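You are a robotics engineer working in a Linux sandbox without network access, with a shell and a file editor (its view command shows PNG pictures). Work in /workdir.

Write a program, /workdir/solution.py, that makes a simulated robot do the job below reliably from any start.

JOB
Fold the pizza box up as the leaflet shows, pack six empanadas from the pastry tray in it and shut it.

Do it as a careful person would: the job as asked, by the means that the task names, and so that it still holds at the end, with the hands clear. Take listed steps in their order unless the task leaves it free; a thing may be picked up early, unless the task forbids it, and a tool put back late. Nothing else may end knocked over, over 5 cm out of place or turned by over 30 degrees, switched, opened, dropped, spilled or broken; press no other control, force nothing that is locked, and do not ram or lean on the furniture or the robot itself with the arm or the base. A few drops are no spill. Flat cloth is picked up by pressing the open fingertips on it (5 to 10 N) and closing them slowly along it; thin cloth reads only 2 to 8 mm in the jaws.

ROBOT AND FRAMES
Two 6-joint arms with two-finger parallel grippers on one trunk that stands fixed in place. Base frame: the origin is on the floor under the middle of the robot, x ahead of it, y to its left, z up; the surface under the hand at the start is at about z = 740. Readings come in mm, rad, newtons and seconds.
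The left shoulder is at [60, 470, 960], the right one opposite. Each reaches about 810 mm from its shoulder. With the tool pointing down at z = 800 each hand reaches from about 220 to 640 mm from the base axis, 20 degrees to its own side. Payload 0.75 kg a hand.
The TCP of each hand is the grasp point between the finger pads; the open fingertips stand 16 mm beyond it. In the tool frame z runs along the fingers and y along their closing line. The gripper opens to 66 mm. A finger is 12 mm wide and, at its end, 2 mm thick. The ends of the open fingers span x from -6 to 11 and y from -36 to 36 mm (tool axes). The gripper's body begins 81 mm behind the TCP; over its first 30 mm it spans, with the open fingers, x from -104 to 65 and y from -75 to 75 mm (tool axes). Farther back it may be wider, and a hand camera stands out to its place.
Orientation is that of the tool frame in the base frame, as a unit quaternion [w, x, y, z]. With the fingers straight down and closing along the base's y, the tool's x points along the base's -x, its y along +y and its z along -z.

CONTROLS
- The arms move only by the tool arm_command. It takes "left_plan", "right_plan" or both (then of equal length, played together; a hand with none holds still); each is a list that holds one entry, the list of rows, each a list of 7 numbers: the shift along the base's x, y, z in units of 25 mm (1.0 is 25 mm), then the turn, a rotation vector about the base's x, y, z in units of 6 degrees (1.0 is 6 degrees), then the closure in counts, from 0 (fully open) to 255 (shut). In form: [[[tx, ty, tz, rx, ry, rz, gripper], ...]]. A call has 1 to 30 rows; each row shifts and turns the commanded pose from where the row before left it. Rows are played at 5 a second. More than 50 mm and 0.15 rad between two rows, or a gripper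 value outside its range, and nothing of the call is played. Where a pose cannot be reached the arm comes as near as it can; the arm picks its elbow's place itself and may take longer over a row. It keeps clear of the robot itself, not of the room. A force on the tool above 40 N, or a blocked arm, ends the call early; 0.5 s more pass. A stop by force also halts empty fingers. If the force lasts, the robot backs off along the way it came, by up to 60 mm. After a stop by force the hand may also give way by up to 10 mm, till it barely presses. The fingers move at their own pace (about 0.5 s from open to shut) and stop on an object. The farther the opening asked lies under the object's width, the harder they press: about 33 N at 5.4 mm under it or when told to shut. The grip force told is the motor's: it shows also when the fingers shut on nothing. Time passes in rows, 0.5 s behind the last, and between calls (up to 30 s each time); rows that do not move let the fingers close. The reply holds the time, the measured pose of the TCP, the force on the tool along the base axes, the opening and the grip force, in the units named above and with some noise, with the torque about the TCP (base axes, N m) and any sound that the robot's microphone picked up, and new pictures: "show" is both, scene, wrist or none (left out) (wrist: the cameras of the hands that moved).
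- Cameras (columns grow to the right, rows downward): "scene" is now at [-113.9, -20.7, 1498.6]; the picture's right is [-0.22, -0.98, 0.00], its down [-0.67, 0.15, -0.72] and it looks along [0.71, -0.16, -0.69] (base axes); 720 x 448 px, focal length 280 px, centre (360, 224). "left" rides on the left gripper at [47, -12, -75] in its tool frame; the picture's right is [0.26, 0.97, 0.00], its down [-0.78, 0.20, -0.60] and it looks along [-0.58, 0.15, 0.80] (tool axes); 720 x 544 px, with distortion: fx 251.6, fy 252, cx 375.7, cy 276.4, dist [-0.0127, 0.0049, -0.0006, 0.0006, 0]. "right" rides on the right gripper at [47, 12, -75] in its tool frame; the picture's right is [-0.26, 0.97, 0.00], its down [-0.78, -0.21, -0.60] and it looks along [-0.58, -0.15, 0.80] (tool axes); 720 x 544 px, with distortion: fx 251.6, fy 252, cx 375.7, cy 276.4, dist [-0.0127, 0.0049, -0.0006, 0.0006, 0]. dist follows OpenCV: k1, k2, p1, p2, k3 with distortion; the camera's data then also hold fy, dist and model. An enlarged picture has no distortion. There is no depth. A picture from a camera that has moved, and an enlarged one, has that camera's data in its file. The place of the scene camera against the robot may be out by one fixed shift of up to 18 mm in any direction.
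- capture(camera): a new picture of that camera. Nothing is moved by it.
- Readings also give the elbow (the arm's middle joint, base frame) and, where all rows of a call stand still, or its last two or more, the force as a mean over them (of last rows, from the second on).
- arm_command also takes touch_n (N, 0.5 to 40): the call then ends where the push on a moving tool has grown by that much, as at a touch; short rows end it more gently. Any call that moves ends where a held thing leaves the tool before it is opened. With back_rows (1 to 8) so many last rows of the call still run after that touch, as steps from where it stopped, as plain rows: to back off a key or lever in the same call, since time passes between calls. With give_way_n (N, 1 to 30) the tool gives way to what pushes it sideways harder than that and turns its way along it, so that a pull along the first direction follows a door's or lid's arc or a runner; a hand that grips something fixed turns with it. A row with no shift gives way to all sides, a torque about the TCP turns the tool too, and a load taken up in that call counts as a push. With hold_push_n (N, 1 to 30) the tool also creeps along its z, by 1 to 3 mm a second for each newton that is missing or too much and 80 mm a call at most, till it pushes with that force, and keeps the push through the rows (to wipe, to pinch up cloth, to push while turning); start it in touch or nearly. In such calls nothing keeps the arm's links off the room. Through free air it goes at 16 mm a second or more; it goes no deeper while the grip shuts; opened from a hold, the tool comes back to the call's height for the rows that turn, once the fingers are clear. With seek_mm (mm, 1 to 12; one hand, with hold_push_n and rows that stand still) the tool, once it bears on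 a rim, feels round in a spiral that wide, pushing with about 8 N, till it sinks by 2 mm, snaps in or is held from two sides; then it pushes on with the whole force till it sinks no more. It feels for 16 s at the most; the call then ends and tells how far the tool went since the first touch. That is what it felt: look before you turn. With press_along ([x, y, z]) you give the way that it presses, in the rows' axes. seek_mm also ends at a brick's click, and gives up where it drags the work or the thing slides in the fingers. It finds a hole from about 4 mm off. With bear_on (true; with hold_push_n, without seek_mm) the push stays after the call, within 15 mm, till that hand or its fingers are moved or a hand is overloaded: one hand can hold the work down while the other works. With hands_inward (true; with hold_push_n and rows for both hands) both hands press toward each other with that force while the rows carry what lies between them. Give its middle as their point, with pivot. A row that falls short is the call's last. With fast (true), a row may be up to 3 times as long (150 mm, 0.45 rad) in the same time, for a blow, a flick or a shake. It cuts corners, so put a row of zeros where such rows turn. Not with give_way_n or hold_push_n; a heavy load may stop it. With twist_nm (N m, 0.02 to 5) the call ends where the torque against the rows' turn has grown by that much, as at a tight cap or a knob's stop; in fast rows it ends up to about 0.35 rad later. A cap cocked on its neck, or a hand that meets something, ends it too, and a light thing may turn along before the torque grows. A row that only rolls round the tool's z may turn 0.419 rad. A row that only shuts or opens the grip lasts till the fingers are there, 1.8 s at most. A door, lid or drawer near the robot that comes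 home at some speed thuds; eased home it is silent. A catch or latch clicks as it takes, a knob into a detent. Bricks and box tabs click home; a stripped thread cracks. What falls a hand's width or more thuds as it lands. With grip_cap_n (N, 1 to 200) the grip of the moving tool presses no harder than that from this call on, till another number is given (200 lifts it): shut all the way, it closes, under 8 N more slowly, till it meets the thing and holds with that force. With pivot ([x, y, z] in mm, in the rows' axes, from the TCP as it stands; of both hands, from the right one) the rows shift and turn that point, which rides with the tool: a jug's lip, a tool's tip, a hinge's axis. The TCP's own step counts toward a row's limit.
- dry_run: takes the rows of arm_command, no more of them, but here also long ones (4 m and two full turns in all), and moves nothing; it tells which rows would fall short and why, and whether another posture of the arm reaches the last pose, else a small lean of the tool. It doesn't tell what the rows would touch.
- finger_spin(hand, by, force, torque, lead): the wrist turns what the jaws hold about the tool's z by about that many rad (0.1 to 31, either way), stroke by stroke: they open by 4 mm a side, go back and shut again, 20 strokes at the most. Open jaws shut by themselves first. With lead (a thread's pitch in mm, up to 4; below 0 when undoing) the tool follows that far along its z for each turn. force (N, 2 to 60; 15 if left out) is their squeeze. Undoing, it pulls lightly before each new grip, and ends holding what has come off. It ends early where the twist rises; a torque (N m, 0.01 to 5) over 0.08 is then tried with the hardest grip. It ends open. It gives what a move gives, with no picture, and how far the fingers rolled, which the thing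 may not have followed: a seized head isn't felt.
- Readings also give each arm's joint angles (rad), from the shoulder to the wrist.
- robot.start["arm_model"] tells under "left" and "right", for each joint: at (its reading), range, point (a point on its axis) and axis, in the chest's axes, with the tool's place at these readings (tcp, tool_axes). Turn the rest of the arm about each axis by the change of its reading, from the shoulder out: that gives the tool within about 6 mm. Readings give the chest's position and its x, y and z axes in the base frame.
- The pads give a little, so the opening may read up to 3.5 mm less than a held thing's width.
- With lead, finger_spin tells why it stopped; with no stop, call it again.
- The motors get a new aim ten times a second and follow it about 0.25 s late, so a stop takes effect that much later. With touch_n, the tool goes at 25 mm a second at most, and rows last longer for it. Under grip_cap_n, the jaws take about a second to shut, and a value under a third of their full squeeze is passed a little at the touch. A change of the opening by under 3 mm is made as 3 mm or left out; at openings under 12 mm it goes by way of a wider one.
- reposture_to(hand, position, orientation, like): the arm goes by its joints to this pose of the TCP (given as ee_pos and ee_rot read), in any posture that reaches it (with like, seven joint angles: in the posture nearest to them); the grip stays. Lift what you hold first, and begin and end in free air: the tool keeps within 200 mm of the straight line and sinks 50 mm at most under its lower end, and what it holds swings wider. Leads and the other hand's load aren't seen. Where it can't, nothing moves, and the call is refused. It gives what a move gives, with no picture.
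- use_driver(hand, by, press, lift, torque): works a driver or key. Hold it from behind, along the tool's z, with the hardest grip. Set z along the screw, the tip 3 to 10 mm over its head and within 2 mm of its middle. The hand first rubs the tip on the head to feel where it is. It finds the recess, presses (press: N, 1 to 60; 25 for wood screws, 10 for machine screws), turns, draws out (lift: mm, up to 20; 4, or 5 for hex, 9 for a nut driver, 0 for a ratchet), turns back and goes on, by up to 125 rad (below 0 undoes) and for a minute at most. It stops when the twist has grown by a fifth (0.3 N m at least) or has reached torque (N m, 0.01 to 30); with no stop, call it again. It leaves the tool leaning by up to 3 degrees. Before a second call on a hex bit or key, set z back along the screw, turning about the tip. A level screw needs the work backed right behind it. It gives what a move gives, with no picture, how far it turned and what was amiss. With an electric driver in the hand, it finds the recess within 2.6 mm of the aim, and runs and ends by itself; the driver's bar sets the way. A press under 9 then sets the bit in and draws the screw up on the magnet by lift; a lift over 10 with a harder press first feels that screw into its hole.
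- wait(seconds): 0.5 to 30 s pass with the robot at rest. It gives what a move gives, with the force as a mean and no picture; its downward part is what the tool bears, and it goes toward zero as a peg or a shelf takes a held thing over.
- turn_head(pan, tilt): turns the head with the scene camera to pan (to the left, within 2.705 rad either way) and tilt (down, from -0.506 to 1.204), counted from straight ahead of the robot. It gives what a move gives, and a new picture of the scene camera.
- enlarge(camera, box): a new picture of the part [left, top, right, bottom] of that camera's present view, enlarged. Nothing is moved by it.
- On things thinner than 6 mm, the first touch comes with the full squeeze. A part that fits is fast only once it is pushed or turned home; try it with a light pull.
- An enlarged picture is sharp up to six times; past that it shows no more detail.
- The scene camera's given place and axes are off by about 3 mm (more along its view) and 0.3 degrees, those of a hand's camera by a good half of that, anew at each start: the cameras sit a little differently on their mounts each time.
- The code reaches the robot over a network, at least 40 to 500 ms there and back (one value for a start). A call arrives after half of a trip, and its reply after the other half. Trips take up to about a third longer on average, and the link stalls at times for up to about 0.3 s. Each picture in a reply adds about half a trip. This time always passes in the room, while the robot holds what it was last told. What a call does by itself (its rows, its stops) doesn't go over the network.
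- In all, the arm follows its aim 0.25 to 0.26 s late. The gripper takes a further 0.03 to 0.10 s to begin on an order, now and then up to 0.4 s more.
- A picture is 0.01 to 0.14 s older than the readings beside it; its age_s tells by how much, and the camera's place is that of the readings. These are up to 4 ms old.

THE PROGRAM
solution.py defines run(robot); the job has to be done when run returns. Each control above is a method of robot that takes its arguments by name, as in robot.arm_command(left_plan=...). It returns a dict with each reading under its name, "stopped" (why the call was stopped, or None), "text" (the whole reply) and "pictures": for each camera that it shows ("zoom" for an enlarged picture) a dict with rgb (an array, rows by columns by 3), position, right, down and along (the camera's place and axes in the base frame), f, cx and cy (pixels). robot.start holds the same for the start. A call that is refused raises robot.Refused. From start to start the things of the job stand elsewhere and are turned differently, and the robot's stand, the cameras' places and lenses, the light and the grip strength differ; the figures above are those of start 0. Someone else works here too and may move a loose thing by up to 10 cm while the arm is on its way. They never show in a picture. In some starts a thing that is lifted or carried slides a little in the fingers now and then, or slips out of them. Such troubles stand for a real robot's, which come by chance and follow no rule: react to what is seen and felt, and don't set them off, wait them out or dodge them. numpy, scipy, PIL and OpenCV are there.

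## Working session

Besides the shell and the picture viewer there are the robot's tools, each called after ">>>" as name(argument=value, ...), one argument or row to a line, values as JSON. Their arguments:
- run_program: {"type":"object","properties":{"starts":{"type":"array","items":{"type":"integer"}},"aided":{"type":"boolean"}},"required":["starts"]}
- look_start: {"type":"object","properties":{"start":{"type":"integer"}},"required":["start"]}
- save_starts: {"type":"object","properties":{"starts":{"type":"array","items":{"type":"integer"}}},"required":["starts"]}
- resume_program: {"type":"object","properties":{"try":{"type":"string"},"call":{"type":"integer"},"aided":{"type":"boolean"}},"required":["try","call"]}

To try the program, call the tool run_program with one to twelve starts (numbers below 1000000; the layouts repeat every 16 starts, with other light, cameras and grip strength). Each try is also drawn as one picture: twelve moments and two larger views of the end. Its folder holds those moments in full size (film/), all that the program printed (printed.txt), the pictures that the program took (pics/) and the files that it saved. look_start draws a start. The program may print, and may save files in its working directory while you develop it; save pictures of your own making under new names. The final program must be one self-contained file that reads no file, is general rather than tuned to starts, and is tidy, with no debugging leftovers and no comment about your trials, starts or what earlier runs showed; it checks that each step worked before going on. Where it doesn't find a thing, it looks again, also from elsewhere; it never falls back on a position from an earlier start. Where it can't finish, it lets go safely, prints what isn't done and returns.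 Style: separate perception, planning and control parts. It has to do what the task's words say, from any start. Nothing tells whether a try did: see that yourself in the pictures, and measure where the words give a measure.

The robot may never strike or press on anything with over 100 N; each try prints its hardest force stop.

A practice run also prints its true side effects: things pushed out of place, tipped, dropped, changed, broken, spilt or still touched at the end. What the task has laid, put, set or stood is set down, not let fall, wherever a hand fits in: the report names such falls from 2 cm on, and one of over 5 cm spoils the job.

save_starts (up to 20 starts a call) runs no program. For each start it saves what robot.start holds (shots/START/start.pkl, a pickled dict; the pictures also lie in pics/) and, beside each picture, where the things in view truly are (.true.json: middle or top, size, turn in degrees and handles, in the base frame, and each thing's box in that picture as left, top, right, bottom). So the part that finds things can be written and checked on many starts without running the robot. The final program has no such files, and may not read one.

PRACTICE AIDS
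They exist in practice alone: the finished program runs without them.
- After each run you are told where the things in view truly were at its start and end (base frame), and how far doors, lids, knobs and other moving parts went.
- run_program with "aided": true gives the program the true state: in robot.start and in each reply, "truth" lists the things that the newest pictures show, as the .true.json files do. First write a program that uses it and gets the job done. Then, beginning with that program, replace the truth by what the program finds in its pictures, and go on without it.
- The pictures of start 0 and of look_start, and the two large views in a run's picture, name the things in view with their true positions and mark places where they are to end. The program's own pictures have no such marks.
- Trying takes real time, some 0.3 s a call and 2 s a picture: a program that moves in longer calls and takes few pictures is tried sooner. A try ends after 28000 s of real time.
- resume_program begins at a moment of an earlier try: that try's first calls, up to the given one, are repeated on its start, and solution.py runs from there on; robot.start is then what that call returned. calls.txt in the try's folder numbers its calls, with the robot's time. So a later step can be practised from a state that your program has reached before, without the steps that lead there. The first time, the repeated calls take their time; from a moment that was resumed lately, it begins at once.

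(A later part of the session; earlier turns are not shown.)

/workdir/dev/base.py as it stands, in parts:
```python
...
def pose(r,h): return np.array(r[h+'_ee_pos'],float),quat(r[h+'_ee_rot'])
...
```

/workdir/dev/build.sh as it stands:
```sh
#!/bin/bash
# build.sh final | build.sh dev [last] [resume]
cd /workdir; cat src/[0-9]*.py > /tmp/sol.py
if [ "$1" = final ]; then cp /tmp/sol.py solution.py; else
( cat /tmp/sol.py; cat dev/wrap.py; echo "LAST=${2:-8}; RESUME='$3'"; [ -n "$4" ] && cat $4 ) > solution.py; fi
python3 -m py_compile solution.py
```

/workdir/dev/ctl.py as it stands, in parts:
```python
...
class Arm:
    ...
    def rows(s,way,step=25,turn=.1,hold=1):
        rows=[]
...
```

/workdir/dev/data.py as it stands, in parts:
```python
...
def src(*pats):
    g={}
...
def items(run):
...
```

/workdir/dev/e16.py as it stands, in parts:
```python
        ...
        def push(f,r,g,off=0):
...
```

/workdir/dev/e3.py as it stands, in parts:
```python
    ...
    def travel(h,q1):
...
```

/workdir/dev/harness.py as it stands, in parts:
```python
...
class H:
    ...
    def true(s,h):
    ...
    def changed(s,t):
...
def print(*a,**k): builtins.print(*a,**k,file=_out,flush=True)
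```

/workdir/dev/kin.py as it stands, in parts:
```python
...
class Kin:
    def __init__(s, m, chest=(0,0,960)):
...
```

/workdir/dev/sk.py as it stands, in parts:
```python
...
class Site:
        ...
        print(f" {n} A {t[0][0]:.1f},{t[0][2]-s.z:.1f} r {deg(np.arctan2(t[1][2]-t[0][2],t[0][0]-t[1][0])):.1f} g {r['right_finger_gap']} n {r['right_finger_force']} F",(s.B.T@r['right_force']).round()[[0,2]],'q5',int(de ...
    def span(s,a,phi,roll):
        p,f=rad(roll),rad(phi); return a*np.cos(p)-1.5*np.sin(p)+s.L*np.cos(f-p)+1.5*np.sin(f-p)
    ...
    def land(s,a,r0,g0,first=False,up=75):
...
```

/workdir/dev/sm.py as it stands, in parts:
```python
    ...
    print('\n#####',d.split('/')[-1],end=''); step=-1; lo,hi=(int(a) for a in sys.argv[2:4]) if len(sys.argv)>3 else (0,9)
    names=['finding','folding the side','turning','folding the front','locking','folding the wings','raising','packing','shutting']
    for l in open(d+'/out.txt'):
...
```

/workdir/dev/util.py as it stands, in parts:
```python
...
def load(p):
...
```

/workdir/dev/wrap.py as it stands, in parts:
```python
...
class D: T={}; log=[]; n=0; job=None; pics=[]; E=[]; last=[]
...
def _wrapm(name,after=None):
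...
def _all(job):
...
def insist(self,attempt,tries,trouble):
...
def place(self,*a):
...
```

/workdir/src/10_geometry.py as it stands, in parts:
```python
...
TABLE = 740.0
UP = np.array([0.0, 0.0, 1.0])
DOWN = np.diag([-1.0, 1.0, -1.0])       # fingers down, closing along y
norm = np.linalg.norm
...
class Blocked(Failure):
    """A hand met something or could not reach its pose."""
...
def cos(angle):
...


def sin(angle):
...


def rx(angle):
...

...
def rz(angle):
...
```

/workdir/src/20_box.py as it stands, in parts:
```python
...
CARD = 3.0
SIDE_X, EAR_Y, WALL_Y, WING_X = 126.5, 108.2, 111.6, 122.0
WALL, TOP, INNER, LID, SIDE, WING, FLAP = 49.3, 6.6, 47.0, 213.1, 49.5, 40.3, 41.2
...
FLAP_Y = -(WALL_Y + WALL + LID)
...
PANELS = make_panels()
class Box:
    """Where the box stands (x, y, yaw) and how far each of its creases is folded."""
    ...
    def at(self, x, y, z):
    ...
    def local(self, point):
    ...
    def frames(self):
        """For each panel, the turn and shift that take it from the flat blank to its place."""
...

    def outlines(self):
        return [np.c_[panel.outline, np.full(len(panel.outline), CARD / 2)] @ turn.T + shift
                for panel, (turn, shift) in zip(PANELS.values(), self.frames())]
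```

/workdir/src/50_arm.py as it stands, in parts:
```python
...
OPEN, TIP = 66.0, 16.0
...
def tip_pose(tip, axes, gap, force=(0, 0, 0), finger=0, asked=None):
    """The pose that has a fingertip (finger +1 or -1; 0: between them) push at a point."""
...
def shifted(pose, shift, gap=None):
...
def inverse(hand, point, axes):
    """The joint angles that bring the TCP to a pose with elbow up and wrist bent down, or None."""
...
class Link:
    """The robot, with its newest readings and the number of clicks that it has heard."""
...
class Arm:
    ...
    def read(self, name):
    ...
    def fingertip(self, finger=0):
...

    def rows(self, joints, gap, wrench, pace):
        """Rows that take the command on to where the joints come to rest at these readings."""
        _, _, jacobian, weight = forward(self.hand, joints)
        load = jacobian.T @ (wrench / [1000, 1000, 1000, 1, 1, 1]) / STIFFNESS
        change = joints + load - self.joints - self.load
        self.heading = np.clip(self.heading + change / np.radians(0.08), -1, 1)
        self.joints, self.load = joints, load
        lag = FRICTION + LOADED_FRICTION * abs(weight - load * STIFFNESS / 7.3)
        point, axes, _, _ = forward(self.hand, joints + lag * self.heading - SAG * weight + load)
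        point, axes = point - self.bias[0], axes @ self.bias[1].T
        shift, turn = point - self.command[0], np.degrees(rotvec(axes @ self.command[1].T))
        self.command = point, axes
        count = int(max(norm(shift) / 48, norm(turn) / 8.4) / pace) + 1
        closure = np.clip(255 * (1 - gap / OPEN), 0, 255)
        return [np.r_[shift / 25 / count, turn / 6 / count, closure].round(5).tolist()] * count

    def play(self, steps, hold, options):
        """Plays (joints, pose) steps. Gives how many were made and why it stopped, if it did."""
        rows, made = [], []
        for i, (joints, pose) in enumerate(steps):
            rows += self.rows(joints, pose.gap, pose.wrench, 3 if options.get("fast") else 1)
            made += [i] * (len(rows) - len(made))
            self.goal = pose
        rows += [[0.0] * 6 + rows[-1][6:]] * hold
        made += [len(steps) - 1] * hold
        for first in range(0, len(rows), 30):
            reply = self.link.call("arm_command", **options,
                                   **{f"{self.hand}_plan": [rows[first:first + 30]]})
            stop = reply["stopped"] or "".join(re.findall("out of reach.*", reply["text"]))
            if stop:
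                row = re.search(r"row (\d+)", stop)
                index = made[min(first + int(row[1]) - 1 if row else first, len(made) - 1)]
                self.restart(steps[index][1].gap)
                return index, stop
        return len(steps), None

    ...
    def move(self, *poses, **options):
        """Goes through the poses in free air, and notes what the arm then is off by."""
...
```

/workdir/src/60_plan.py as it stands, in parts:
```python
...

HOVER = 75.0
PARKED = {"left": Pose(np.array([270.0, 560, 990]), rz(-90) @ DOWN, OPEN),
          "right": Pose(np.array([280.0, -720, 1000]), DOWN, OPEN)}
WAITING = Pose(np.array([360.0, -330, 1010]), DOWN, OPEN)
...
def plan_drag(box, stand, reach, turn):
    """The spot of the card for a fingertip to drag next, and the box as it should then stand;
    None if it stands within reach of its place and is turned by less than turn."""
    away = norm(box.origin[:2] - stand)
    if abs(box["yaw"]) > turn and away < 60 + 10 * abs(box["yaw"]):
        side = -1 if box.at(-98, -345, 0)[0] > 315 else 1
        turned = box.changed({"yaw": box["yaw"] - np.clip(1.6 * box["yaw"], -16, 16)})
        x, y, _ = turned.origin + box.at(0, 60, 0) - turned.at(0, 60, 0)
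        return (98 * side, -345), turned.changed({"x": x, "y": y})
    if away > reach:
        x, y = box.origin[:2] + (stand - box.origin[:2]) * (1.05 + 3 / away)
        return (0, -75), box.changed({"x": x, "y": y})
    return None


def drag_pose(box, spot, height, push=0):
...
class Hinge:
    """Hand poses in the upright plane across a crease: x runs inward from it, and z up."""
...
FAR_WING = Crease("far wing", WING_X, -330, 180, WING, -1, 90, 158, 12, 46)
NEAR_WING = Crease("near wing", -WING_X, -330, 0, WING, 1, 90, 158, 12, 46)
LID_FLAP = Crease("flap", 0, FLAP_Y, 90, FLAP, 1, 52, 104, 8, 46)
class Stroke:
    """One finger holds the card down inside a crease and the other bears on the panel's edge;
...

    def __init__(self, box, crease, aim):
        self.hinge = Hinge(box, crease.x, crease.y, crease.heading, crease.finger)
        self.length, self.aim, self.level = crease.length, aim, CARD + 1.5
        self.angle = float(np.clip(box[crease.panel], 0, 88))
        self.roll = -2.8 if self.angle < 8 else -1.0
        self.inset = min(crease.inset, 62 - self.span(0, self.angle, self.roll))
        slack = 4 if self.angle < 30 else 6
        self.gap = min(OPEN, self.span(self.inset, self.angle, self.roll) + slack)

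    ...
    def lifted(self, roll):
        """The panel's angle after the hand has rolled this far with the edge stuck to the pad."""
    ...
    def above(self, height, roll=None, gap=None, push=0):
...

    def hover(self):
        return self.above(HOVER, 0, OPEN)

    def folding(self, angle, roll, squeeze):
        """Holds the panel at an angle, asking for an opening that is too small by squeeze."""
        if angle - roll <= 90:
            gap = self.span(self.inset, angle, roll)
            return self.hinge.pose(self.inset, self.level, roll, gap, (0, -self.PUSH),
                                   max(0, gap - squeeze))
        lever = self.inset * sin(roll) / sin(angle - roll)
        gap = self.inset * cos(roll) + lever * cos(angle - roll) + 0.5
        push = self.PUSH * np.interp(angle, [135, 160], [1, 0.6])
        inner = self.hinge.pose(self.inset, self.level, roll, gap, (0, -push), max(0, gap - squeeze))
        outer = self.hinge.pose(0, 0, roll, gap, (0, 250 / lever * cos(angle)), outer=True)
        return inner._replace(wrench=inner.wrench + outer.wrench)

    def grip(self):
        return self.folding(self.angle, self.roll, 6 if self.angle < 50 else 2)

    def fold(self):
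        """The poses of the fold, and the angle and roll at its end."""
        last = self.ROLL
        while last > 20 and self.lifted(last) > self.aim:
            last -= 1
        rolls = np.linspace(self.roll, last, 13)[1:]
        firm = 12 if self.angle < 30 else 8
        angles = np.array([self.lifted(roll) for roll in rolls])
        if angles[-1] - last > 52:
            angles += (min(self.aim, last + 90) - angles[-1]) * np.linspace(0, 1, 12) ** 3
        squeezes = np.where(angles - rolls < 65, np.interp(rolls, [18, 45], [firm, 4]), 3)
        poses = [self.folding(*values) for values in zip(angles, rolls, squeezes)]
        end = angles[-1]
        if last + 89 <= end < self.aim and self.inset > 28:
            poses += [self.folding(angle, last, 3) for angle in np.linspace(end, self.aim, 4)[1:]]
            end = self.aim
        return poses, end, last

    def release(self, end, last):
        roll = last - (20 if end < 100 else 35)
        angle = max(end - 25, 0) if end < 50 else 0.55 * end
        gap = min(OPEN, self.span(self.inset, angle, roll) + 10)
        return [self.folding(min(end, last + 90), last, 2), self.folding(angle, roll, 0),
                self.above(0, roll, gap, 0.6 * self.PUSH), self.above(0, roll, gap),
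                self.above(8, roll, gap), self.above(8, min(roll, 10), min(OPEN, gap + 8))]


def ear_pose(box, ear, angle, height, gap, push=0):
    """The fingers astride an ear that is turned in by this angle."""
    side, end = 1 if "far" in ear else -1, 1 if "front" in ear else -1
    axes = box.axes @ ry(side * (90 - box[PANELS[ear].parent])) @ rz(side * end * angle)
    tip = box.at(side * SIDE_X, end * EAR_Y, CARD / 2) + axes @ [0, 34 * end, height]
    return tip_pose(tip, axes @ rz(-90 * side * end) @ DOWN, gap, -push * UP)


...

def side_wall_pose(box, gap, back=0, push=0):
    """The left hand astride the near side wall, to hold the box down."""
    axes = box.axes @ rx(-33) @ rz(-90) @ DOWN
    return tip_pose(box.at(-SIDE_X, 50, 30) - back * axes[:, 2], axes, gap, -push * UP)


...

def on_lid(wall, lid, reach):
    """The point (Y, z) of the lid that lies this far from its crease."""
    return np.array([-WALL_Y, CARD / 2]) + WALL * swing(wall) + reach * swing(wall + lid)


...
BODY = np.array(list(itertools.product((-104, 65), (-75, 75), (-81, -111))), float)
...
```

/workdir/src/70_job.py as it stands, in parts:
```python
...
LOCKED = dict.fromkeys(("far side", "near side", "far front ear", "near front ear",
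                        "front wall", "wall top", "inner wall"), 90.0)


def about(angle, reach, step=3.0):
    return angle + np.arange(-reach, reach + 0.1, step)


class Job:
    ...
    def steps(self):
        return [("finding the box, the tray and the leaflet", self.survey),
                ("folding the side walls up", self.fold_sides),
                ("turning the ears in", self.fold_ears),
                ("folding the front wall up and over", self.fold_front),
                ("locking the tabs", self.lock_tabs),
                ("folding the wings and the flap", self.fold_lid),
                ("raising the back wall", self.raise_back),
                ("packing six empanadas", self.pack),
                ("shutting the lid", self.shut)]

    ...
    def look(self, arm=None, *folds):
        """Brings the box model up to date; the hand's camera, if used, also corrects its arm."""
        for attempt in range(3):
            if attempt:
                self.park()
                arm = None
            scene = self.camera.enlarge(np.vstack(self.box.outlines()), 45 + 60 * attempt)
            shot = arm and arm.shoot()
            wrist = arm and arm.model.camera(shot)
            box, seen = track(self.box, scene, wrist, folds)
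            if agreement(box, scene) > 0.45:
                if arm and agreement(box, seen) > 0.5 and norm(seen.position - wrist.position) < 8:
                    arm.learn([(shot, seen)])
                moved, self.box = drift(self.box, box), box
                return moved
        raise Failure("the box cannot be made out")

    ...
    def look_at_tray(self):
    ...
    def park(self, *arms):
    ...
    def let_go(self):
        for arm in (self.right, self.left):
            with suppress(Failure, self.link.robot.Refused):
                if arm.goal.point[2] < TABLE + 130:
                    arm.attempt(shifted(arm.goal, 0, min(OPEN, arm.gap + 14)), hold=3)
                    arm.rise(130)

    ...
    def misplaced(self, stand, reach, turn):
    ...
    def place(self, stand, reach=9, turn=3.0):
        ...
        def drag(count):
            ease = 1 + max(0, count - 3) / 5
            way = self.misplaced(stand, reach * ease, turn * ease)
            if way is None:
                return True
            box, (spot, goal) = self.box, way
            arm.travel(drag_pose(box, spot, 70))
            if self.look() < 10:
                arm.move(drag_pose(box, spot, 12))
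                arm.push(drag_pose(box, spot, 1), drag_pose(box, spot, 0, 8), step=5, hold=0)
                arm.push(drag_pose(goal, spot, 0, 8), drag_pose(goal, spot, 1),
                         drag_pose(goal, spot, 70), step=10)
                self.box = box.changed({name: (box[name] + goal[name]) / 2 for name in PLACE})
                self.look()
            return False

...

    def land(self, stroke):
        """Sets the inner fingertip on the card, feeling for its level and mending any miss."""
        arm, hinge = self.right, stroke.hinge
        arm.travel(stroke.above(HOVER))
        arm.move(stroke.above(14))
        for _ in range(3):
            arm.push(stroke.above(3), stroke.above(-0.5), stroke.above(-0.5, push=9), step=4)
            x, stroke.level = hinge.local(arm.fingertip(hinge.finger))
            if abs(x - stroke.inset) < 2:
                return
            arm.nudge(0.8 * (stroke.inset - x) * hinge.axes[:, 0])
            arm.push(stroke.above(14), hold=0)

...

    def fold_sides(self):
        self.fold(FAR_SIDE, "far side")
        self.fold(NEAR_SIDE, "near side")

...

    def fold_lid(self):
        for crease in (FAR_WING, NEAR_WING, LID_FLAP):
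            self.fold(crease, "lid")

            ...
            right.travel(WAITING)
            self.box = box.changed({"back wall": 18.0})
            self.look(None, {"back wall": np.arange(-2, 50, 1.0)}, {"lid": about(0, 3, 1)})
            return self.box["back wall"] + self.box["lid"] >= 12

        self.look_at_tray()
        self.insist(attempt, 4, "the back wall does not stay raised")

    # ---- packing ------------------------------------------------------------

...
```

View /workdir/start0/pics/000_scene.png

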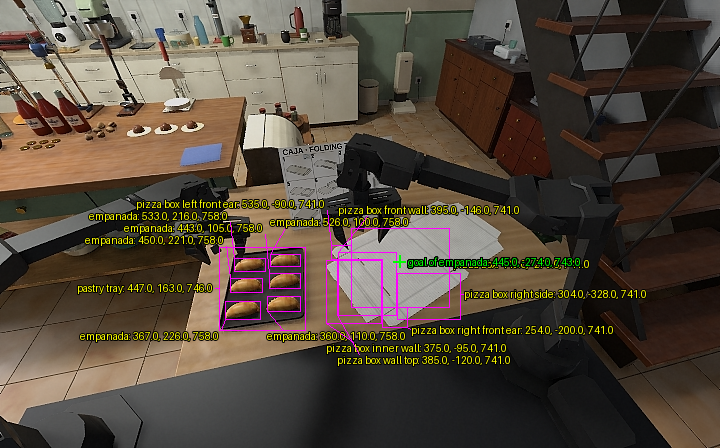

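```bash
cd /workdir; cp -r src dev/src_ctx11; python3 - <<'EOF'
import re
def sub(path, old, new, count=1):
    s=open(path).read(); assert s.count(old)>=1,(path,old); assert count!=1 or s.count(old)==1,(path,old); open(path,'w').write(s.replace(old,new))
def between(path, a, b, new):
    s=open(path).read(); i=s.index(a); j=s.index(b,i); open(path,'w').write(s[:i]+new+s[j:])
open('dev/ed.py','w').write('''def sub(path, old, new, count=1):
    path='/workdir/src/'+{'g':'10_geometry','b':'20_box','v':'30_view','t':'40_things','e':'45_eyes','a':'50_arm','p':'60_plan','j':'70_job'}[path]+'.py' if len(path)==1 else path
    s=open(path).read(); assert s.count(old)>=1,(path,old); assert count!=1 or s.count(old)==1,(path,old); open(path,'w').write(s.replace(old,new))
def between(path, a, b, new):
    path='/workdir/src/'+{'g':'10_geometry','b':'20_box','v':'30_view','t':'40_things','e':'45_eyes','a':'50_arm','p':'60_plan','j':'70_job'}[path]+'.py' if len(path)==1 else path
    s=open(path).read(); assert s.count(a)==1,(a,s.count(a)); i=s.index(a); j=s.index(b,i); open(path,'w').write(s[:i]+new+s[j:])
''')
import sys; sys.path.insert(0,'dev')
from ed import *
sub('b','''    def outlines(self):''','''    def frame(self, panel):
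        return self.frames()[list(PANELS).index(panel)]

    def outlines(self):''')
sub('a','def rows(self, joints, gap, wrench, pace):','def rows(self, joints, gap, wrench):')
sub('a','norm(turn) / 8.4) / pace) + 1','norm(turn) / 8.4)) + 1')
sub('a',', pose.wrench, 3 if options.get("fast") else 1)',', pose.wrench)')
between('p','    def __init__(self, box, crease, aim):','    def span(','''    def __init__(self, box, crease, aim, lean=0):
        """lean is the force with which the hand also pushes a flat panel's edge inward."""
        self.hinge = Hinge(box, crease.x, crease.y, crease.heading, crease.finger)
        self.length, self.aim, self.level = crease.length, aim, CARD + 1.5
        self.angle = float(np.clip(box[crease.panel], 0, 88))
        self.roll, self.lean = (-2.8, lean) if self.angle < FLAT else (-1.0, 0)
        self.inset = min(crease.inset, 62 - self.span(0, self.angle, self.roll))
        slack = 4 if self.angle < 30 else 6
        self.gap = min(OPEN, self.span(self.inset, self.angle, self.roll) + slack)
        turn, shift = box.frame(PANELS[crease.panel].parent)
        self.height = HOVER + (turn @ [crease.x, crease.y, 0] + shift)[2] - TABLE

''')
sub('p','''    def hover(self):
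        return self.above(HOVER, 0, OPEN)''','''    def hover(self):
        return self.above(self.height, 0, OPEN)''')
sub('p','''            return self.hinge.pose(self.inset, self.level, roll, gap, (0, -self.PUSH),
                                   max(0, gap - squeeze))''','''            force = np.interp(roll, [28, 40], [self.lean, 0]), -self.PUSH
            return self.hinge.pose(self.inset, self.level, roll, gap, force, max(0, gap - squeeze))''')
between('p','    def grip(self):','def ear_pose','''    def grip(self):
        """The poses that press the card down, bring the outer pad to the edge and lean on it."""
        pressed = self.above(0, push=self.PUSH)
        gripped = self.folding(self.angle, self.roll, 9 if self.angle < 50 else 2)
        return pressed, gripped._replace(wrench=pressed.wrench), gripped

    def fold(self):
        """The poses of the fold, and the angle and roll at its end."""
        last = self.ROLL
        while last > 20 and self.lifted(last) > self.aim:
            last -= 1
        count, firm = (24, 12) if self.angle < 30 else (12, 8)
        rolls = np.linspace(self.roll, last, count + 1)[1:]
        angles = np.array([self.lifted(roll) for roll in rolls])
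        if angles[-1] - last > 52:
            angles += (min(self.aim, last + 90) - angles[-1]) * np.linspace(0, 1, count) ** 3
        squeezes = np.where(angles - rolls < 65, np.interp(rolls, [18, 45], [firm, 4]), 3)
        poses = [self.folding(*values) for values in zip(angles, rolls, squeezes)]
        end = angles[-1]
        if last + 89 <= end < self.aim and self.inset > 28:
            poses += [self.folding(angle, last, 3) for angle in np.linspace(end, self.aim, 4)[1:]]
            end = self.aim
        return poses, end, last

    def release(self, end, last):
        roll = last - (20 if end < 100 else 35)
        angle = max(end - 25, 0) if end < 50 else 0.55 * end
        gap = min(OPEN, self.span(self.inset, angle, roll) + 10)
        self.lean = 0
        unfolding = [self.folding(last + 90, last, 2)] if end > last + 93 else []
        return [*unfolding, self.folding(angle, roll, 0),
                self.above(0, roll, gap, 0.6 * self.PUSH), self.above(0, roll, gap),
                self.above(8, roll, gap), self.above(8, min(roll, 10), min(OPEN, gap + 8))]


''')
sub('p','HOVER = 75.0\n','HOVER = 75.0\nFLAT = 8.0      # a panel under this angle has yet to be lifted off the table\n')
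between('p','def side_wall_pose','def on_lid','''def holding_pose(box, height, push=0):
    """The shut left hand on top of the front wall, to hold the box down."""
    return tip_pose(box.at(-30, WALL_Y - 7.5, WALL + 6 + height),
                    box.axes @ rx(-33) @ rz(-90) @ DOWN, 0, -push * UP)


def flap_pose(box, wall, gap, back=0):
    """The right hand astride the flap, with lid and back wall raised by this angle."""
    turn, shift = box.changed({"back wall": wall}).frame("flap")
    return tip_pose(turn @ [0, FLAP_Y - 17 - back, CARD / 2] + shift, turn @ rx(90) @ DOWN, gap)


def fork_pose(box, wing, angle, back=0):
    """The right hand as a fork on the raised lid: one fingertip on the lid beside a wing's crease,
    and the other finger under the wing's end, which it holds at this angle."""
    side, slope, lever, depth = np.sign(PANELS[wing].hinge[0]), 38, 25, 19
    across = 3 + lever * cos(angle)
    below = 6 + (depth * sin(slope) + CARD + 4 - lever * sin(angle)) / cos(slope)
    y = -358.5 + (below - 6) * sin(slope) + depth * cos(slope)
    turn, shift = box.frame("lid")
    twist = np.degrees(np.arctan2(below, across))
    axes = turn @ rx(90 - slope) @ rz(90 - side * twist) @ DOWN
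    return tip_pose(turn @ [side * (WING_X - 3), y, CARD + 4] + shift - back * axes[:, 2], axes,
                    np.hypot(across, below), finger=side)


''')
EOF
cat > /tmp/k.py <<'EOF'
import sys; sys.path.insert(0,'/workdir/dev')
from data import src
G=src(); globals().update(G)
np.set_printoptions(precision=0,suppress=True,linewidth=200)
def q(h,p):
    j=inverse(h,p.point,p.axes); return None if j is None else np.degrees(j)
for x,y,yaw in ((405,-215,0),(415,-224,-6),(395,-230,6)):
    b=Box(x,y,yaw).changed({'flap':55,'back wall':13})
    print(x,y,yaw); print(' hold',q('left',holding_pose(b,0)),q('left',holding_pose(b,70)),holding_pose(b,0).point)
    for a,bk in ((0,70),(0,0),(30,0),(60,0),(75,0),(20,70)): p=flap_pose(b,a,0,bk); print(' flap',a,bk,p.point,q('right',p))
    for w in ('far wing','near wing'):
        for a,bk in ((-25,125),(-25,0),(0,0),(45,0),(60,0)):
            p=fork_pose(b,w,a,bk); s=1 if 'far' in w else -1
            t=lambda f:b.local(p.point+p.axes@[0,f*p.gap/2,16])
            print(' ',w,a,bk,'in',t(s),'out',t(-s),round(p.gap),q('right',p),'body z',(p.point+BODY@p.axes.T)[:,2].min().round()-740, 'x',(p.point+BODY@p.axes.T)[:,0].min().round(),(p.point+BODY@p.axes.T)[:,0].max().round())
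    b=Box(x,y,yaw)
    for a in (0,30,50):
        st=Stroke(b.changed({'flap':a}),LID_FLAP,104); print(' flapstroke',a,q('right',st.hover()),q('right',st.fold()[0][-1]))
EOF
cd dev; python3 /tmp/k.py
```

```text
405 -215 0
 hold [ 56.  55.  56.  26.  44. -49.] [ 56.  50.  53.  23.  52. -44.] [ 375. -102.  809.]
 flap 0 70 [ 405. -648.  826.] [-40.  34.  94.  27.  77. -52.]
 flap 0 0 [ 405. -608.  769.] [-36.  38. 101.  30.  66. -55.]
 flap 30 0 [ 405. -557.  906.] [-17.   7. 112.   5.  63. -19.]
 flap 60 0 [ 405. -444.  999.] [ 18.   2. 102. -24.  84.  22.]
 flap 75 0 [ 405. -373. 1020.] [ 33.  12.  91. -33. 100.  34.]
 flap 20 70 [ 405. -600.  931.] [-28.  11. 103.  14.  74. -32.]
  far wing -25 125 in [ 119. -393.  151.] out [ 145. -426.  124.] 50 [-31.  49.  54.  33.  98. -63.] body z 151.0 x 443.0 665.0
  far wing -25 0 in [ 119. -314.   54.] out [ 145. -348.   27.] 50 [-24.  50.  72.  36.  79. -69.] body z 54.0 x 443.0 665.0
  far wing 0 0 in [ 119. -322.   56.] out [ 147. -345.   37.] 41 [-24.  50.  72.  36.  80. -81.] body z 59.0 x 439.0 665.0
  far wing 45 0 in [ 119. -336.   59.] out [ 140. -341.   54.] 22 [ -25.   48.   72.   35.   81. -108.] body z 78.0 x 442.0 640.0
  far wing 60 0 in [ 119. -339.   60.] out [ 134. -340.   58.] 16 [ -25.   48.   73.   35.   81. -119.] body z 87.0 x 448.0 621.0
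  near wing -25 125 in [-119. -393.  151.] out [-145. -426.  124.] 50 [-54.  14. 116.  22.  84. 148.] body z 151.0 x 145.0 367.0
  near wing -25 0 in [-119. -314.   54.] out [-145. -348.   27.] 50 [-45.  22. 132.  31.  60. 142.] body z 54.0 x 145.0 367.0
  near wing 0 0 in [-119. -322.   56.] out [-147. -345.   37.] 41 [-45.  21. 132.  30.  61. 155.] body z 59.0 x 145.0 371.0
  near wing 45 0 in [-119. -336.   59.] out [-140. -341.   54.] 22 None body z 78.0 x 170.0 368.0
  near wing 60 0 in [-119. -339.   60.] out [-134. -340.   58.] 16 [ -45.   19.  130.   29.   64. -164.] body z 87.0 x 189.0 362.0
 flapstroke 0 [-21.  16. 114.   0.  49. -21.] [  6.  32. 121. -61.  53.  56.]
 flapstroke 30 [-20.  16. 115.   0.  49. -20.] [  4.  30. 121. -56.  48.  50.]
 flapstroke 50 [-19.  16. 115.   0.  49. -19.] [ -3.  26. 122. -39.  38.  30.]
415 -224 -6
 hold [ 53.  62.  41.  27.  54. -54.] [ 53.  58.  36.  25.  63. -49.] [ 397. -109.  809.]
 flap 0 70 [ 370. -655.  826.] [-45.  30. 103.  28.  73. -53.]
 flap 0 0 [ 374. -615.  769.] [-41.  35. 109.  32.  62. -56.]
 flap 30 0 [ 379. -564.  906.] [-19.   3. 117.   6.  61. -16.]
 flap 60 0 [ 391. -452.  999.] [ 17.   1. 104. -23.  85.  27.]
 flap 75 0 [ 398. -381. 1020.] [ 32.  12.  91. -31. 102.  38.]
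 flap 20 70 [ 375. -607.  931.] [-31.   6. 109.  14.  72. -31.]
  far wing -25 125 in [ 119. -393.  151.] out [ 145. -426.  124.] 50 [-36.  42.  67.  33.  93. -66.] body z 151.0 x 404.0 623.0
  far wing -25 0 in [ 119. -314.   54.] out [ 145. -348.   27.] 50 [-28.  45.  82.  37.  74. -70.] body z 54.0 x 412.0 631.0
  far wing 0 0 in [ 119. -322.   56.] out [ 147. -345.   37.] 41 [-28.  45.  81.  37.  75. -82.] body z 59.0 x 407.0 634.0
  far wing 45 0 in [ 119. -336.   59.] out [ 140. -341.   54.] 22 [ -29.   44.   81.   37.   76. -109.] body z 78.0 x 405.0 613.0
  far wing 60 0 in [ 119. -339.   60.] out [ 134. -340.   58.] 16 [ -29.   43.   82.   37.   76. -121.] body z 87.0 x 410.0 595.0
  near wing -25 125 in [-119. -393.  151.] out [-145. -426.  124.] 50 [-59.   9. 123.  22.  81. 147.] body z 151.0 x 105.0 331.0
  near wing -25 0 in [-119. -314.   54.] out [-145. -348.   27.] 50 [-49.  19. 138.  33.  57. 140.] body z 54.0 x 113.0 339.0
  near wing 0 0 in [-119. -322.   56.] out [-147. -345.   37.] 41 [-50.  18. 138.  32.  58. 154.] body z 59.0 x 114.0 340.0
  near wing 45 0 in [-119. -336.   59.] out [-140. -341.   54.] 22 None body z 78.0 x 144.0 334.0
  near wing 60 0 in [-119. -339.   60.] out [-135. -340.   58.] 16 [ -50.   16.  136.   31.   61. -166.] body z 87.0 x 164.0 326.0
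 flapstroke 0 [-24.  13. 120.   0.  47. -18.] [  5.  31. 124. -59.  54.  59.]
 flapstroke 30 [-23.  12. 121.   0.  47. -17.] [  3.  29. 125. -54.  49.  54.]
 flapstroke 50 [-21.  12. 121.   0.  47. -15.] [ -4.  24. 126. -40.  38.  35.]
395 -230 6
 hold [ 60.  55.  56.  20.  40. -37.] [ 60.  49.  53.  17.  48. -33.] [ 353. -121.  809.]
 flap 0 70 [ 440. -661.  826.] [-38.  41.  81.  25.  85. -52.]
 flap 0 0 [ 436. -621.  769.] [-34.  44.  89.  27.  73. -54.]
 flap 30 0 [ 431. -570.  906.] [-17.  12. 104.   5.  65. -26.]
 flap 60 0 [ 419. -458.  999.] [ 15.   3. 102. -25.  80.  15.]
 flap 75 0 [ 412. -387. 1020.] [ 32.   9.  95. -35.  95.  29.]
 flap 20 70 [ 435. -613.  931.] [-27.  17.  93.  13.  78. -37.]
  far wing -25 125 in [ 119. -393.  151.] out [ 145. -426.  124.] 50 [-29.  66.  22.  34. 113. -57.] body z 151.0 x 479.0 705.0
  far wing -25 0 in [ 119. -314.   54.] out [ 145. -348.   27.] 50 [-22.  57.  58.  34.  87. -68.] body z 54.0 x 471.0 697.0
  far wing 0 0 in [ 119. -322.   56.] out [ 147. -345.   37.] 41 [-22.  57.  57.  34.  88. -80.] body z 59.0 x 470.0 696.0
  far wing 45 0 in [ 119. -336.   59.] out [ 140. -341.   54.] 22 [ -23.   56.   57.   33.   89. -107.] body z 78.0 x 476.0 666.0
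  far wing 60 0 in [ 119. -339.   60.] out [ 134. -340.   58.] 16 [ -23.   55.   58.   33.   89. -118.] body z 87.0 x 484.0 646.0
  near wing -25 125 in [-119. -393.  151.] out [-145. -426.  124.] 50 [-50.  21. 104.  20.  89. 148.] body z 151.0 x 187.0 406.0
  near wing -25 0 in [-119. -314.   54.] out [-145. -348.   27.] 50 [-43.  27. 121.  27.  66. 143.] body z 54.0 x 179.0 398.0
  near wing 0 0 in [-119. -322.   56.] out [-147. -345.   37.] 41 [-44.  26. 121.  26.  67. 156.] body z 59.0 x 176.0 403.0
  near wing 45 0 in [-119. -336.   59.] out [-140. -341.   54.] 22 None body z 78.0 x 197.0 405.0
  near wing 60 0 in [-119. -339.   60.] out [-134. -340.   58.] 16 [ -44.   25.  119.   26.   70. -164.] body z 87.0 x 215.0 400.0
 flapstroke 0 [-21.  21. 106.   0.  52. -27.] [  4.  33. 118. -66.  51.  52.]
 flapstroke 30 [-20.  21. 107.   0.  52. -26.] [  2.  31. 118. -60.  45.  45.]
 flapstroke 50 [-19.  20. 108.   0.  52. -25.] [ -5.  28. 117. -40.  37.  21.]
```

```bash
cd /workdir; python3 - <<'EOF'
import sys; sys.path.insert(0,'dev')
from ed import *
sub('p','rz(90 - side * twist) @ DOWN','rz(-90 - side * twist) @ DOWN')
sub('p','np.hypot(across, below), finger=side)','np.hypot(across, below), finger=-side)')
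between('j','    def land(self, stroke):','    def fold_sides(self):','''    def stroke(self, crease, aim, squeeze, lean):
        """Sets the inner fingertip on the card, feeling for its level, and makes one stroke.
        Tells whether that was meant to fold the panel all the way to aim."""
        arm, stroke = self.right, Stroke(self.box, crease, aim, lean)
        arm.travel(stroke.above(stroke.height))
        arm.move(stroke.above(14))
        arm.push(stroke.above(3), stroke.above(-0.5), stroke.above(-0.5, push=9), step=4)
        x, stroke.level = stroke.hinge.local(arm.fingertip(crease.finger))
        stroke.inset = min(stroke.inset + 1, x)
        squeeze = squeeze if stroke.angle < FLAT else 14 if stroke.angle < 30 else 12
        going = arm.attempt(*stroke.grip(), hold=3, grip_cap_n=squeeze)
        x, _ = stroke.hinge.local(arm.fingertip(crease.finger))
        stroke.inset = min(stroke.inset, x + 1)
        poses, end, roll = stroke.fold()
        if going and arm.attempt(*poses):
            self.link.wait(crease.hold if end >= aim - 1 else 1.5)
            with suppress(Blocked):
                arm.push(*stroke.release(end, roll), hold=0)
        arm.move(stroke.hover(), hold=2, grip_cap_n=200)
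        return end >= aim - 1

    def fold(self, crease, stand):
        """Strokes a panel up till it rests at its goal."""
        aim, complete = crease.aim, False
        grips = itertools.cycle(((10, 6), (12, 6), (10, 8), (14, 7), (9, 5)))

        def attempt(_):
            nonlocal aim, complete
            self.right.travel(Stroke(self.box, crease, aim).hover(), hold=2)
            self.look(self.right, {crease.panel: np.arange(-3, 126, 3.0)})
            angle = self.box[crease.panel]
            if angle >= crease.goal:
                return True
            if self.misplaced(stand, 26, 7):
                self.place(stand)
                return False
            if complete and angle > crease.goal - 10:
                aim = min(aim + 6, 168)
            complete = self.stroke(crease, aim, *next(grips))
            return False

        self.place(stand)
        self.insist(attempt, 30, f"the {crease.panel} does not stay folded")

''')
between('j','    def fold_lid(self):','    # ---- packing','''    def hold_box(self):
        """The left hand presses the box down where it is to be packed, unless it does already."""
        left = self.left
        if left.goal.wrench.any():
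            return
        self.place("packing")
        self.right.travel(flap_pose(self.box, self.box["back wall"], 26, 90))
        left.travel(holding_pose(self.box, 70), hold=2)
        if self.look(left) > 12:
            raise Blocked("the box has moved")
        left.move(holding_pose(self.box, 12))
        left.push(holding_pose(self.box, 0), holding_pose(self.box, 0, 16), step=4)

    def lift_lid(self, top):
        """Takes the lid by its flap and lifts it so far that the back wall's crease takes a set."""
        arm = self.right
        arm.travel(flap_pose(self.box, self.box["back wall"], 26, 90), hold=2)
        self.look(arm, {"flap": about(self.box["flap"], 12)})
        box, wall = self.box, self.box["back wall"]
        arm.move(flap_pose(box, wall, 26, 32))
        arm.move(flap_pose(box, wall, 26))
        arm.push(flap_pose(box, wall, 0), hold=5, grip_cap_n=10)
        arm.push(*(flap_pose(box, angle, 0) for angle in np.linspace(wall, top, 14)), step=12)
        self.link.wait(8)
        arm.push(*(flap_pose(box, angle, 0) for angle in np.linspace(top, 20, 8)))
        arm.push(flap_pose(box, 19, 26), hold=2, grip_cap_n=200)
        arm.move(flap_pose(box, 19, 26, 70))
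        self.box = box.changed({"back wall": 15.0})
        self.look(None, {"back wall": np.arange(-2, 40, 1.0)})

    def fork_wing(self, wing):
        """Gets a finger under a wing of the raised lid and gives the wing its first bend."""
        arm = self.right
        arm.travel(fork_pose(self.box, wing, -25, 125))
        arm.move(fork_pose(self.box, wing, -25, 70), hold=2)
        self.look(arm)
        box = self.box
        for back in (36, 0):
            arm.move(fork_pose(box, wing, -25, back))
        arm.push(*(fork_pose(box, wing, angle) for angle in range(-15, 56, 5)), grip_cap_n=20)
        self.link.wait(8)
        arm.push(*(fork_pose(box, wing, angle) for angle in range(45, -16, -10)), grip_cap_n=200)
        arm.move(fork_pose(box, wing, -15, 125), hold=2)
        self.look(arm, {wing: np.arange(-6, 60, 3.0)})

    def raise_back(self):
        """Raises back wall and lid till they stand clear of the table, with the wings started."""
        def attempt(count):
            flat = [wing for wing in ("far wing", "near wing") if self.box[wing] < 11]
            if self.box["back wall"] >= RAISED and not flat:
                return True
            self.hold_box()
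            if self.box["back wall"] < RAISED:
                self.lift_lid(min(62 + 5 * count, 85))
            else:
                self.fork_wing(flat[0])
            return False

        self.insist(attempt, 12, "back wall and wings do not stay raised")
        self.park(self.left)

    def fold_lid(self):
        self.look_at_tray()
        self.fold(LID_FLAP, "packing")
        self.raise_back()

    def fold_wings(self):
        self.fold(FAR_WING, "lid")
        self.fold(NEAR_WING, "lid")
        self.look_at_tray()
        self.place("packing")
        self.raise_back()

''')
sub('j','''                ("folding the wings and the flap", self.fold_lid),
                ("raising the back wall", self.raise_back),''','''                ("folding the flap and raising the back wall", self.fold_lid),
                ("folding the wings in", self.fold_wings),''')
sub('j','''        """Brings the box model up to date; the hand's camera, if used, also corrects its arm."""
''','''        """Brings the box model up to date; the hand's camera, if used, also corrects its arm."""
        if 0 < self.box["back wall"] < 45 and not any("back wall" in angles for angles in folds):
            folds = ({"back wall": about(self.box["back wall"], 6, 1)}, *folds)
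''')
sub('j','arm.attempt(shifted(arm.goal, 0, min(OPEN, arm.gap + 14)), hold=3)','arm.attempt(shifted(arm.goal, 3 * UP, min(OPEN, arm.gap + 14)), hold=3)')
sub('j','''def about(angle''','''RAISED = 11.0       # the least angle of the open lid at which a finger gets under it


def about(angle''')
sub('j','''"inner wall"), 90.0)


RAISED''','''"inner wall"), 90.0)
RAISED''')
sub('p','''    if abs(box["yaw"]) > turn and away < 60 + 10 * abs(box["yaw"]):''','''    if abs(box["yaw"]) > turn and away < 60 + 10 * abs(box["yaw"]) and box["back wall"] < 4:''')
sub('j','''            arm.travel(drag_pose(box, spot, 70))
''','''            arm.travel(drag_pose(box, spot, 70 + 4 * max(box["back wall"], 0)))
''')
EOF
cat >> dev/wrap.py <<'EOF'
_wrapm('lift_lid',lambda s,a,r:print('  lifted',a,_all(s)))
_wrapm('fork_wing',lambda s,a,r:print('  forked',a,_all(s)))
_wait=Link.wait
def wait(self,seconds):
    _wait(self,seconds)
    if seconds==8 and sys._getframe(1).f_code.co_name!='stroke': print('  holding',_all(D.job))
Link.wait=wait
EOF
sed -i "s/'folding the wings','raising'/'folding the flap','folding the wings'/" dev/sm.py
sed -i 's/t(s),.out.,t(-s)/t(-s),"out",t(s)/' /tmp/k.py; cd dev; python3 /tmp/k.py | grep wing | head -10
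python3 - <<'EOF'
import json,glob
for s in range(16):
    f=glob.glob(f'/workdir/shots/{s}/pics/*scene*.true.json')
    if not f: continue
    T=json.load(open(f[0])); T=T if isinstance(T,list) else T.get('things',T)
    for t in T:
        if 'leaf' in t['name']: print(s,{k:v for k,v in t.items() if k in('centre','size','yaw')})
EOF
cat /workdir/dev/data.py | head -30
```

```text
  far wing -25 125 in [ 119. -393.  151.] out [ 145. -426.  124.] 50 [-31.  49.  54.  33.  98. 117.] body z 139.0 x 409.0 631.0
  far wing -25 0 in [ 119. -314.   54.] out [ 145. -348.   27.] 50 [-24.  50.  72.  36.  79. 111.] body z 42.0 x 409.0 631.0
  far wing 0 0 in [ 119. -322.   56.] out [ 147. -345.   37.] 41 [-24.  50.  72.  36.  80.  99.] body z 43.0 x 411.0 637.0
  far wing 45 0 in [ 119. -336.   59.] out [ 140. -341.   54.] 22 [-25.  48.  72.  35.  81.  72.] body z 55.0 x 429.0 627.0
  far wing 60 0 in [ 119. -339.   60.] out [ 134. -340.   58.] 16 [-25.  48.  73.  35.  81.  61.] body z 63.0 x 443.0 615.0
  near wing -25 125 in [-119. -393.  151.] out [-145. -426.  124.] 50 [-54.  14. 116.  22.  84. -32.] body z 139.0 x 179.0 401.0
  near wing -25 0 in [-119. -314.   54.] out [-145. -348.   27.] 50 [-45.  22. 132.  31.  60. -38.] body z 42.0 x 179.0 401.0
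  near wing 0 0 in [-119. -322.   56.] out [-147. -345.   37.] 41 [-45.  21. 132.  30.  61. -25.] body z 43.0 x 173.0 399.0
  near wing 45 0 in [-119. -336.   59.] out [-140. -341.   54.] 22 [-45.  19. 130.  30.  64.   4.] body z 55.0 x 183.0 381.0
  near wing 60 0 in [-119. -339.   60.] out [-134. -340.   58.] 16 [-45.  19. 130.  29.  64.  16.] body z 63.0 x 195.0 367.0
13 {'centre': [670.0, -224.0, 873.0], 'size': [420.0, 193.0, 265.0], 'yaw': -94.0}
import sys,glob,json,pickle,re; sys.path.insert(0,'/workdir/dev')
import numpy as np
from PIL import Image
def src(*pats):
    g={}
    for f in sorted(glob.glob('/workdir/src/[0-9]*.py')): exec(compile(open(f).read(),f,'exec'),g)
    return g
def loadpic(p):
    c=json.load(open(p[:-4]+'.json')); c['rgb']=np.array(Image.open(p).convert('RGB')); return c
NAME={'left':'far','right':'near'}
def myname(n):
    n=n.replace('pizza box ','').replace('lid wing','wing').replace('lid flap','flap')
    return ' '.join(NAME.get(w,w) for w in n.split())
PIV={'pizza box':(0,0),'back wall':(0,-111.6),'front wall':(0,111.6),'far side':(126.5,0),'near side':(-126.5,0)}
def truepose(T):
    a=[];b=[];y0=None
    for t in T:
        n=myname(t['name'])
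        if n in PIV: a.append(PIV[n]); b.append(t.get('pivot',t['centre'])[:2])
        if n=='pizza box': y0=t['yaw']+180
    if len(a)<3: return None
    a=np.array(a,float);b=np.array(b,float);a0,b0=a.mean(0),b.mean(0);H=(a-a0).T@(b-b0); y=np.arctan2(H[0,1]-H[1,0],H[0,0]+H[1,1])
    c,s=np.cos(y),np.sin(y); o=b0-np.array([[c,-s],[s,c]])@a0
    return o[0],o[1],np.degrees(y)
def items(run):
    log=pickle.load(open(run+'/log.pkl','rb')); files={}
    for f in sorted(glob.glob(run+'/pics/*.json')):
        if 'true' in f: continue
        c=json.load(open(f)); files.setdefault(f.split('_')[-1][:-5],[]).append((f[:-5]+'.png',np.array(c['position'])))
    st={}; last=None; out=[]
```

```bash
cd /workdir; ls shots | tr '\n' ' '; ls shots/9 shots/13; python3 - <<'EOF'
import json,glob,numpy as np
for s in range(16):
    f=glob.glob(f'/workdir/shots/{s}/**/*scene*.true.json',recursive=True)
    if not f: continue
    T=json.load(open(f[0])); T=T if isinstance(T,list) else T.get('things',T)
    for t in T:
        if 'leaf' in t['name']:
            a=np.radians(t['yaw']); R=np.array([[np.cos(a),-np.sin(a)],[np.sin(a),np.cos(a)]]); c=[(t['centre'][:2]+R@[i*t['size'][0]/2,j*t['size'][1]/2]).round() for i in(-1,1) for j in(-1,1)]
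            print(s,t['centre'],t['size'],t['yaw'],sorted(map(tuple,np.array(c).astype(int).tolist()))[:2])
EOF
```

```text
0 1 10 11 12 13 14 15 2 3 4 5 6 7 8 9 shots/13:
pics
start.pkl

shots/9:
pics
start.pkl
13 [670.0, -224.0, 873.0] [420.0, 193.0, 265.0] -94.0 [(559, -427), (588, -8)]
```

```bash
cd /workdir; bash dev/build.sh dev 8
```

```text
(no output)
```

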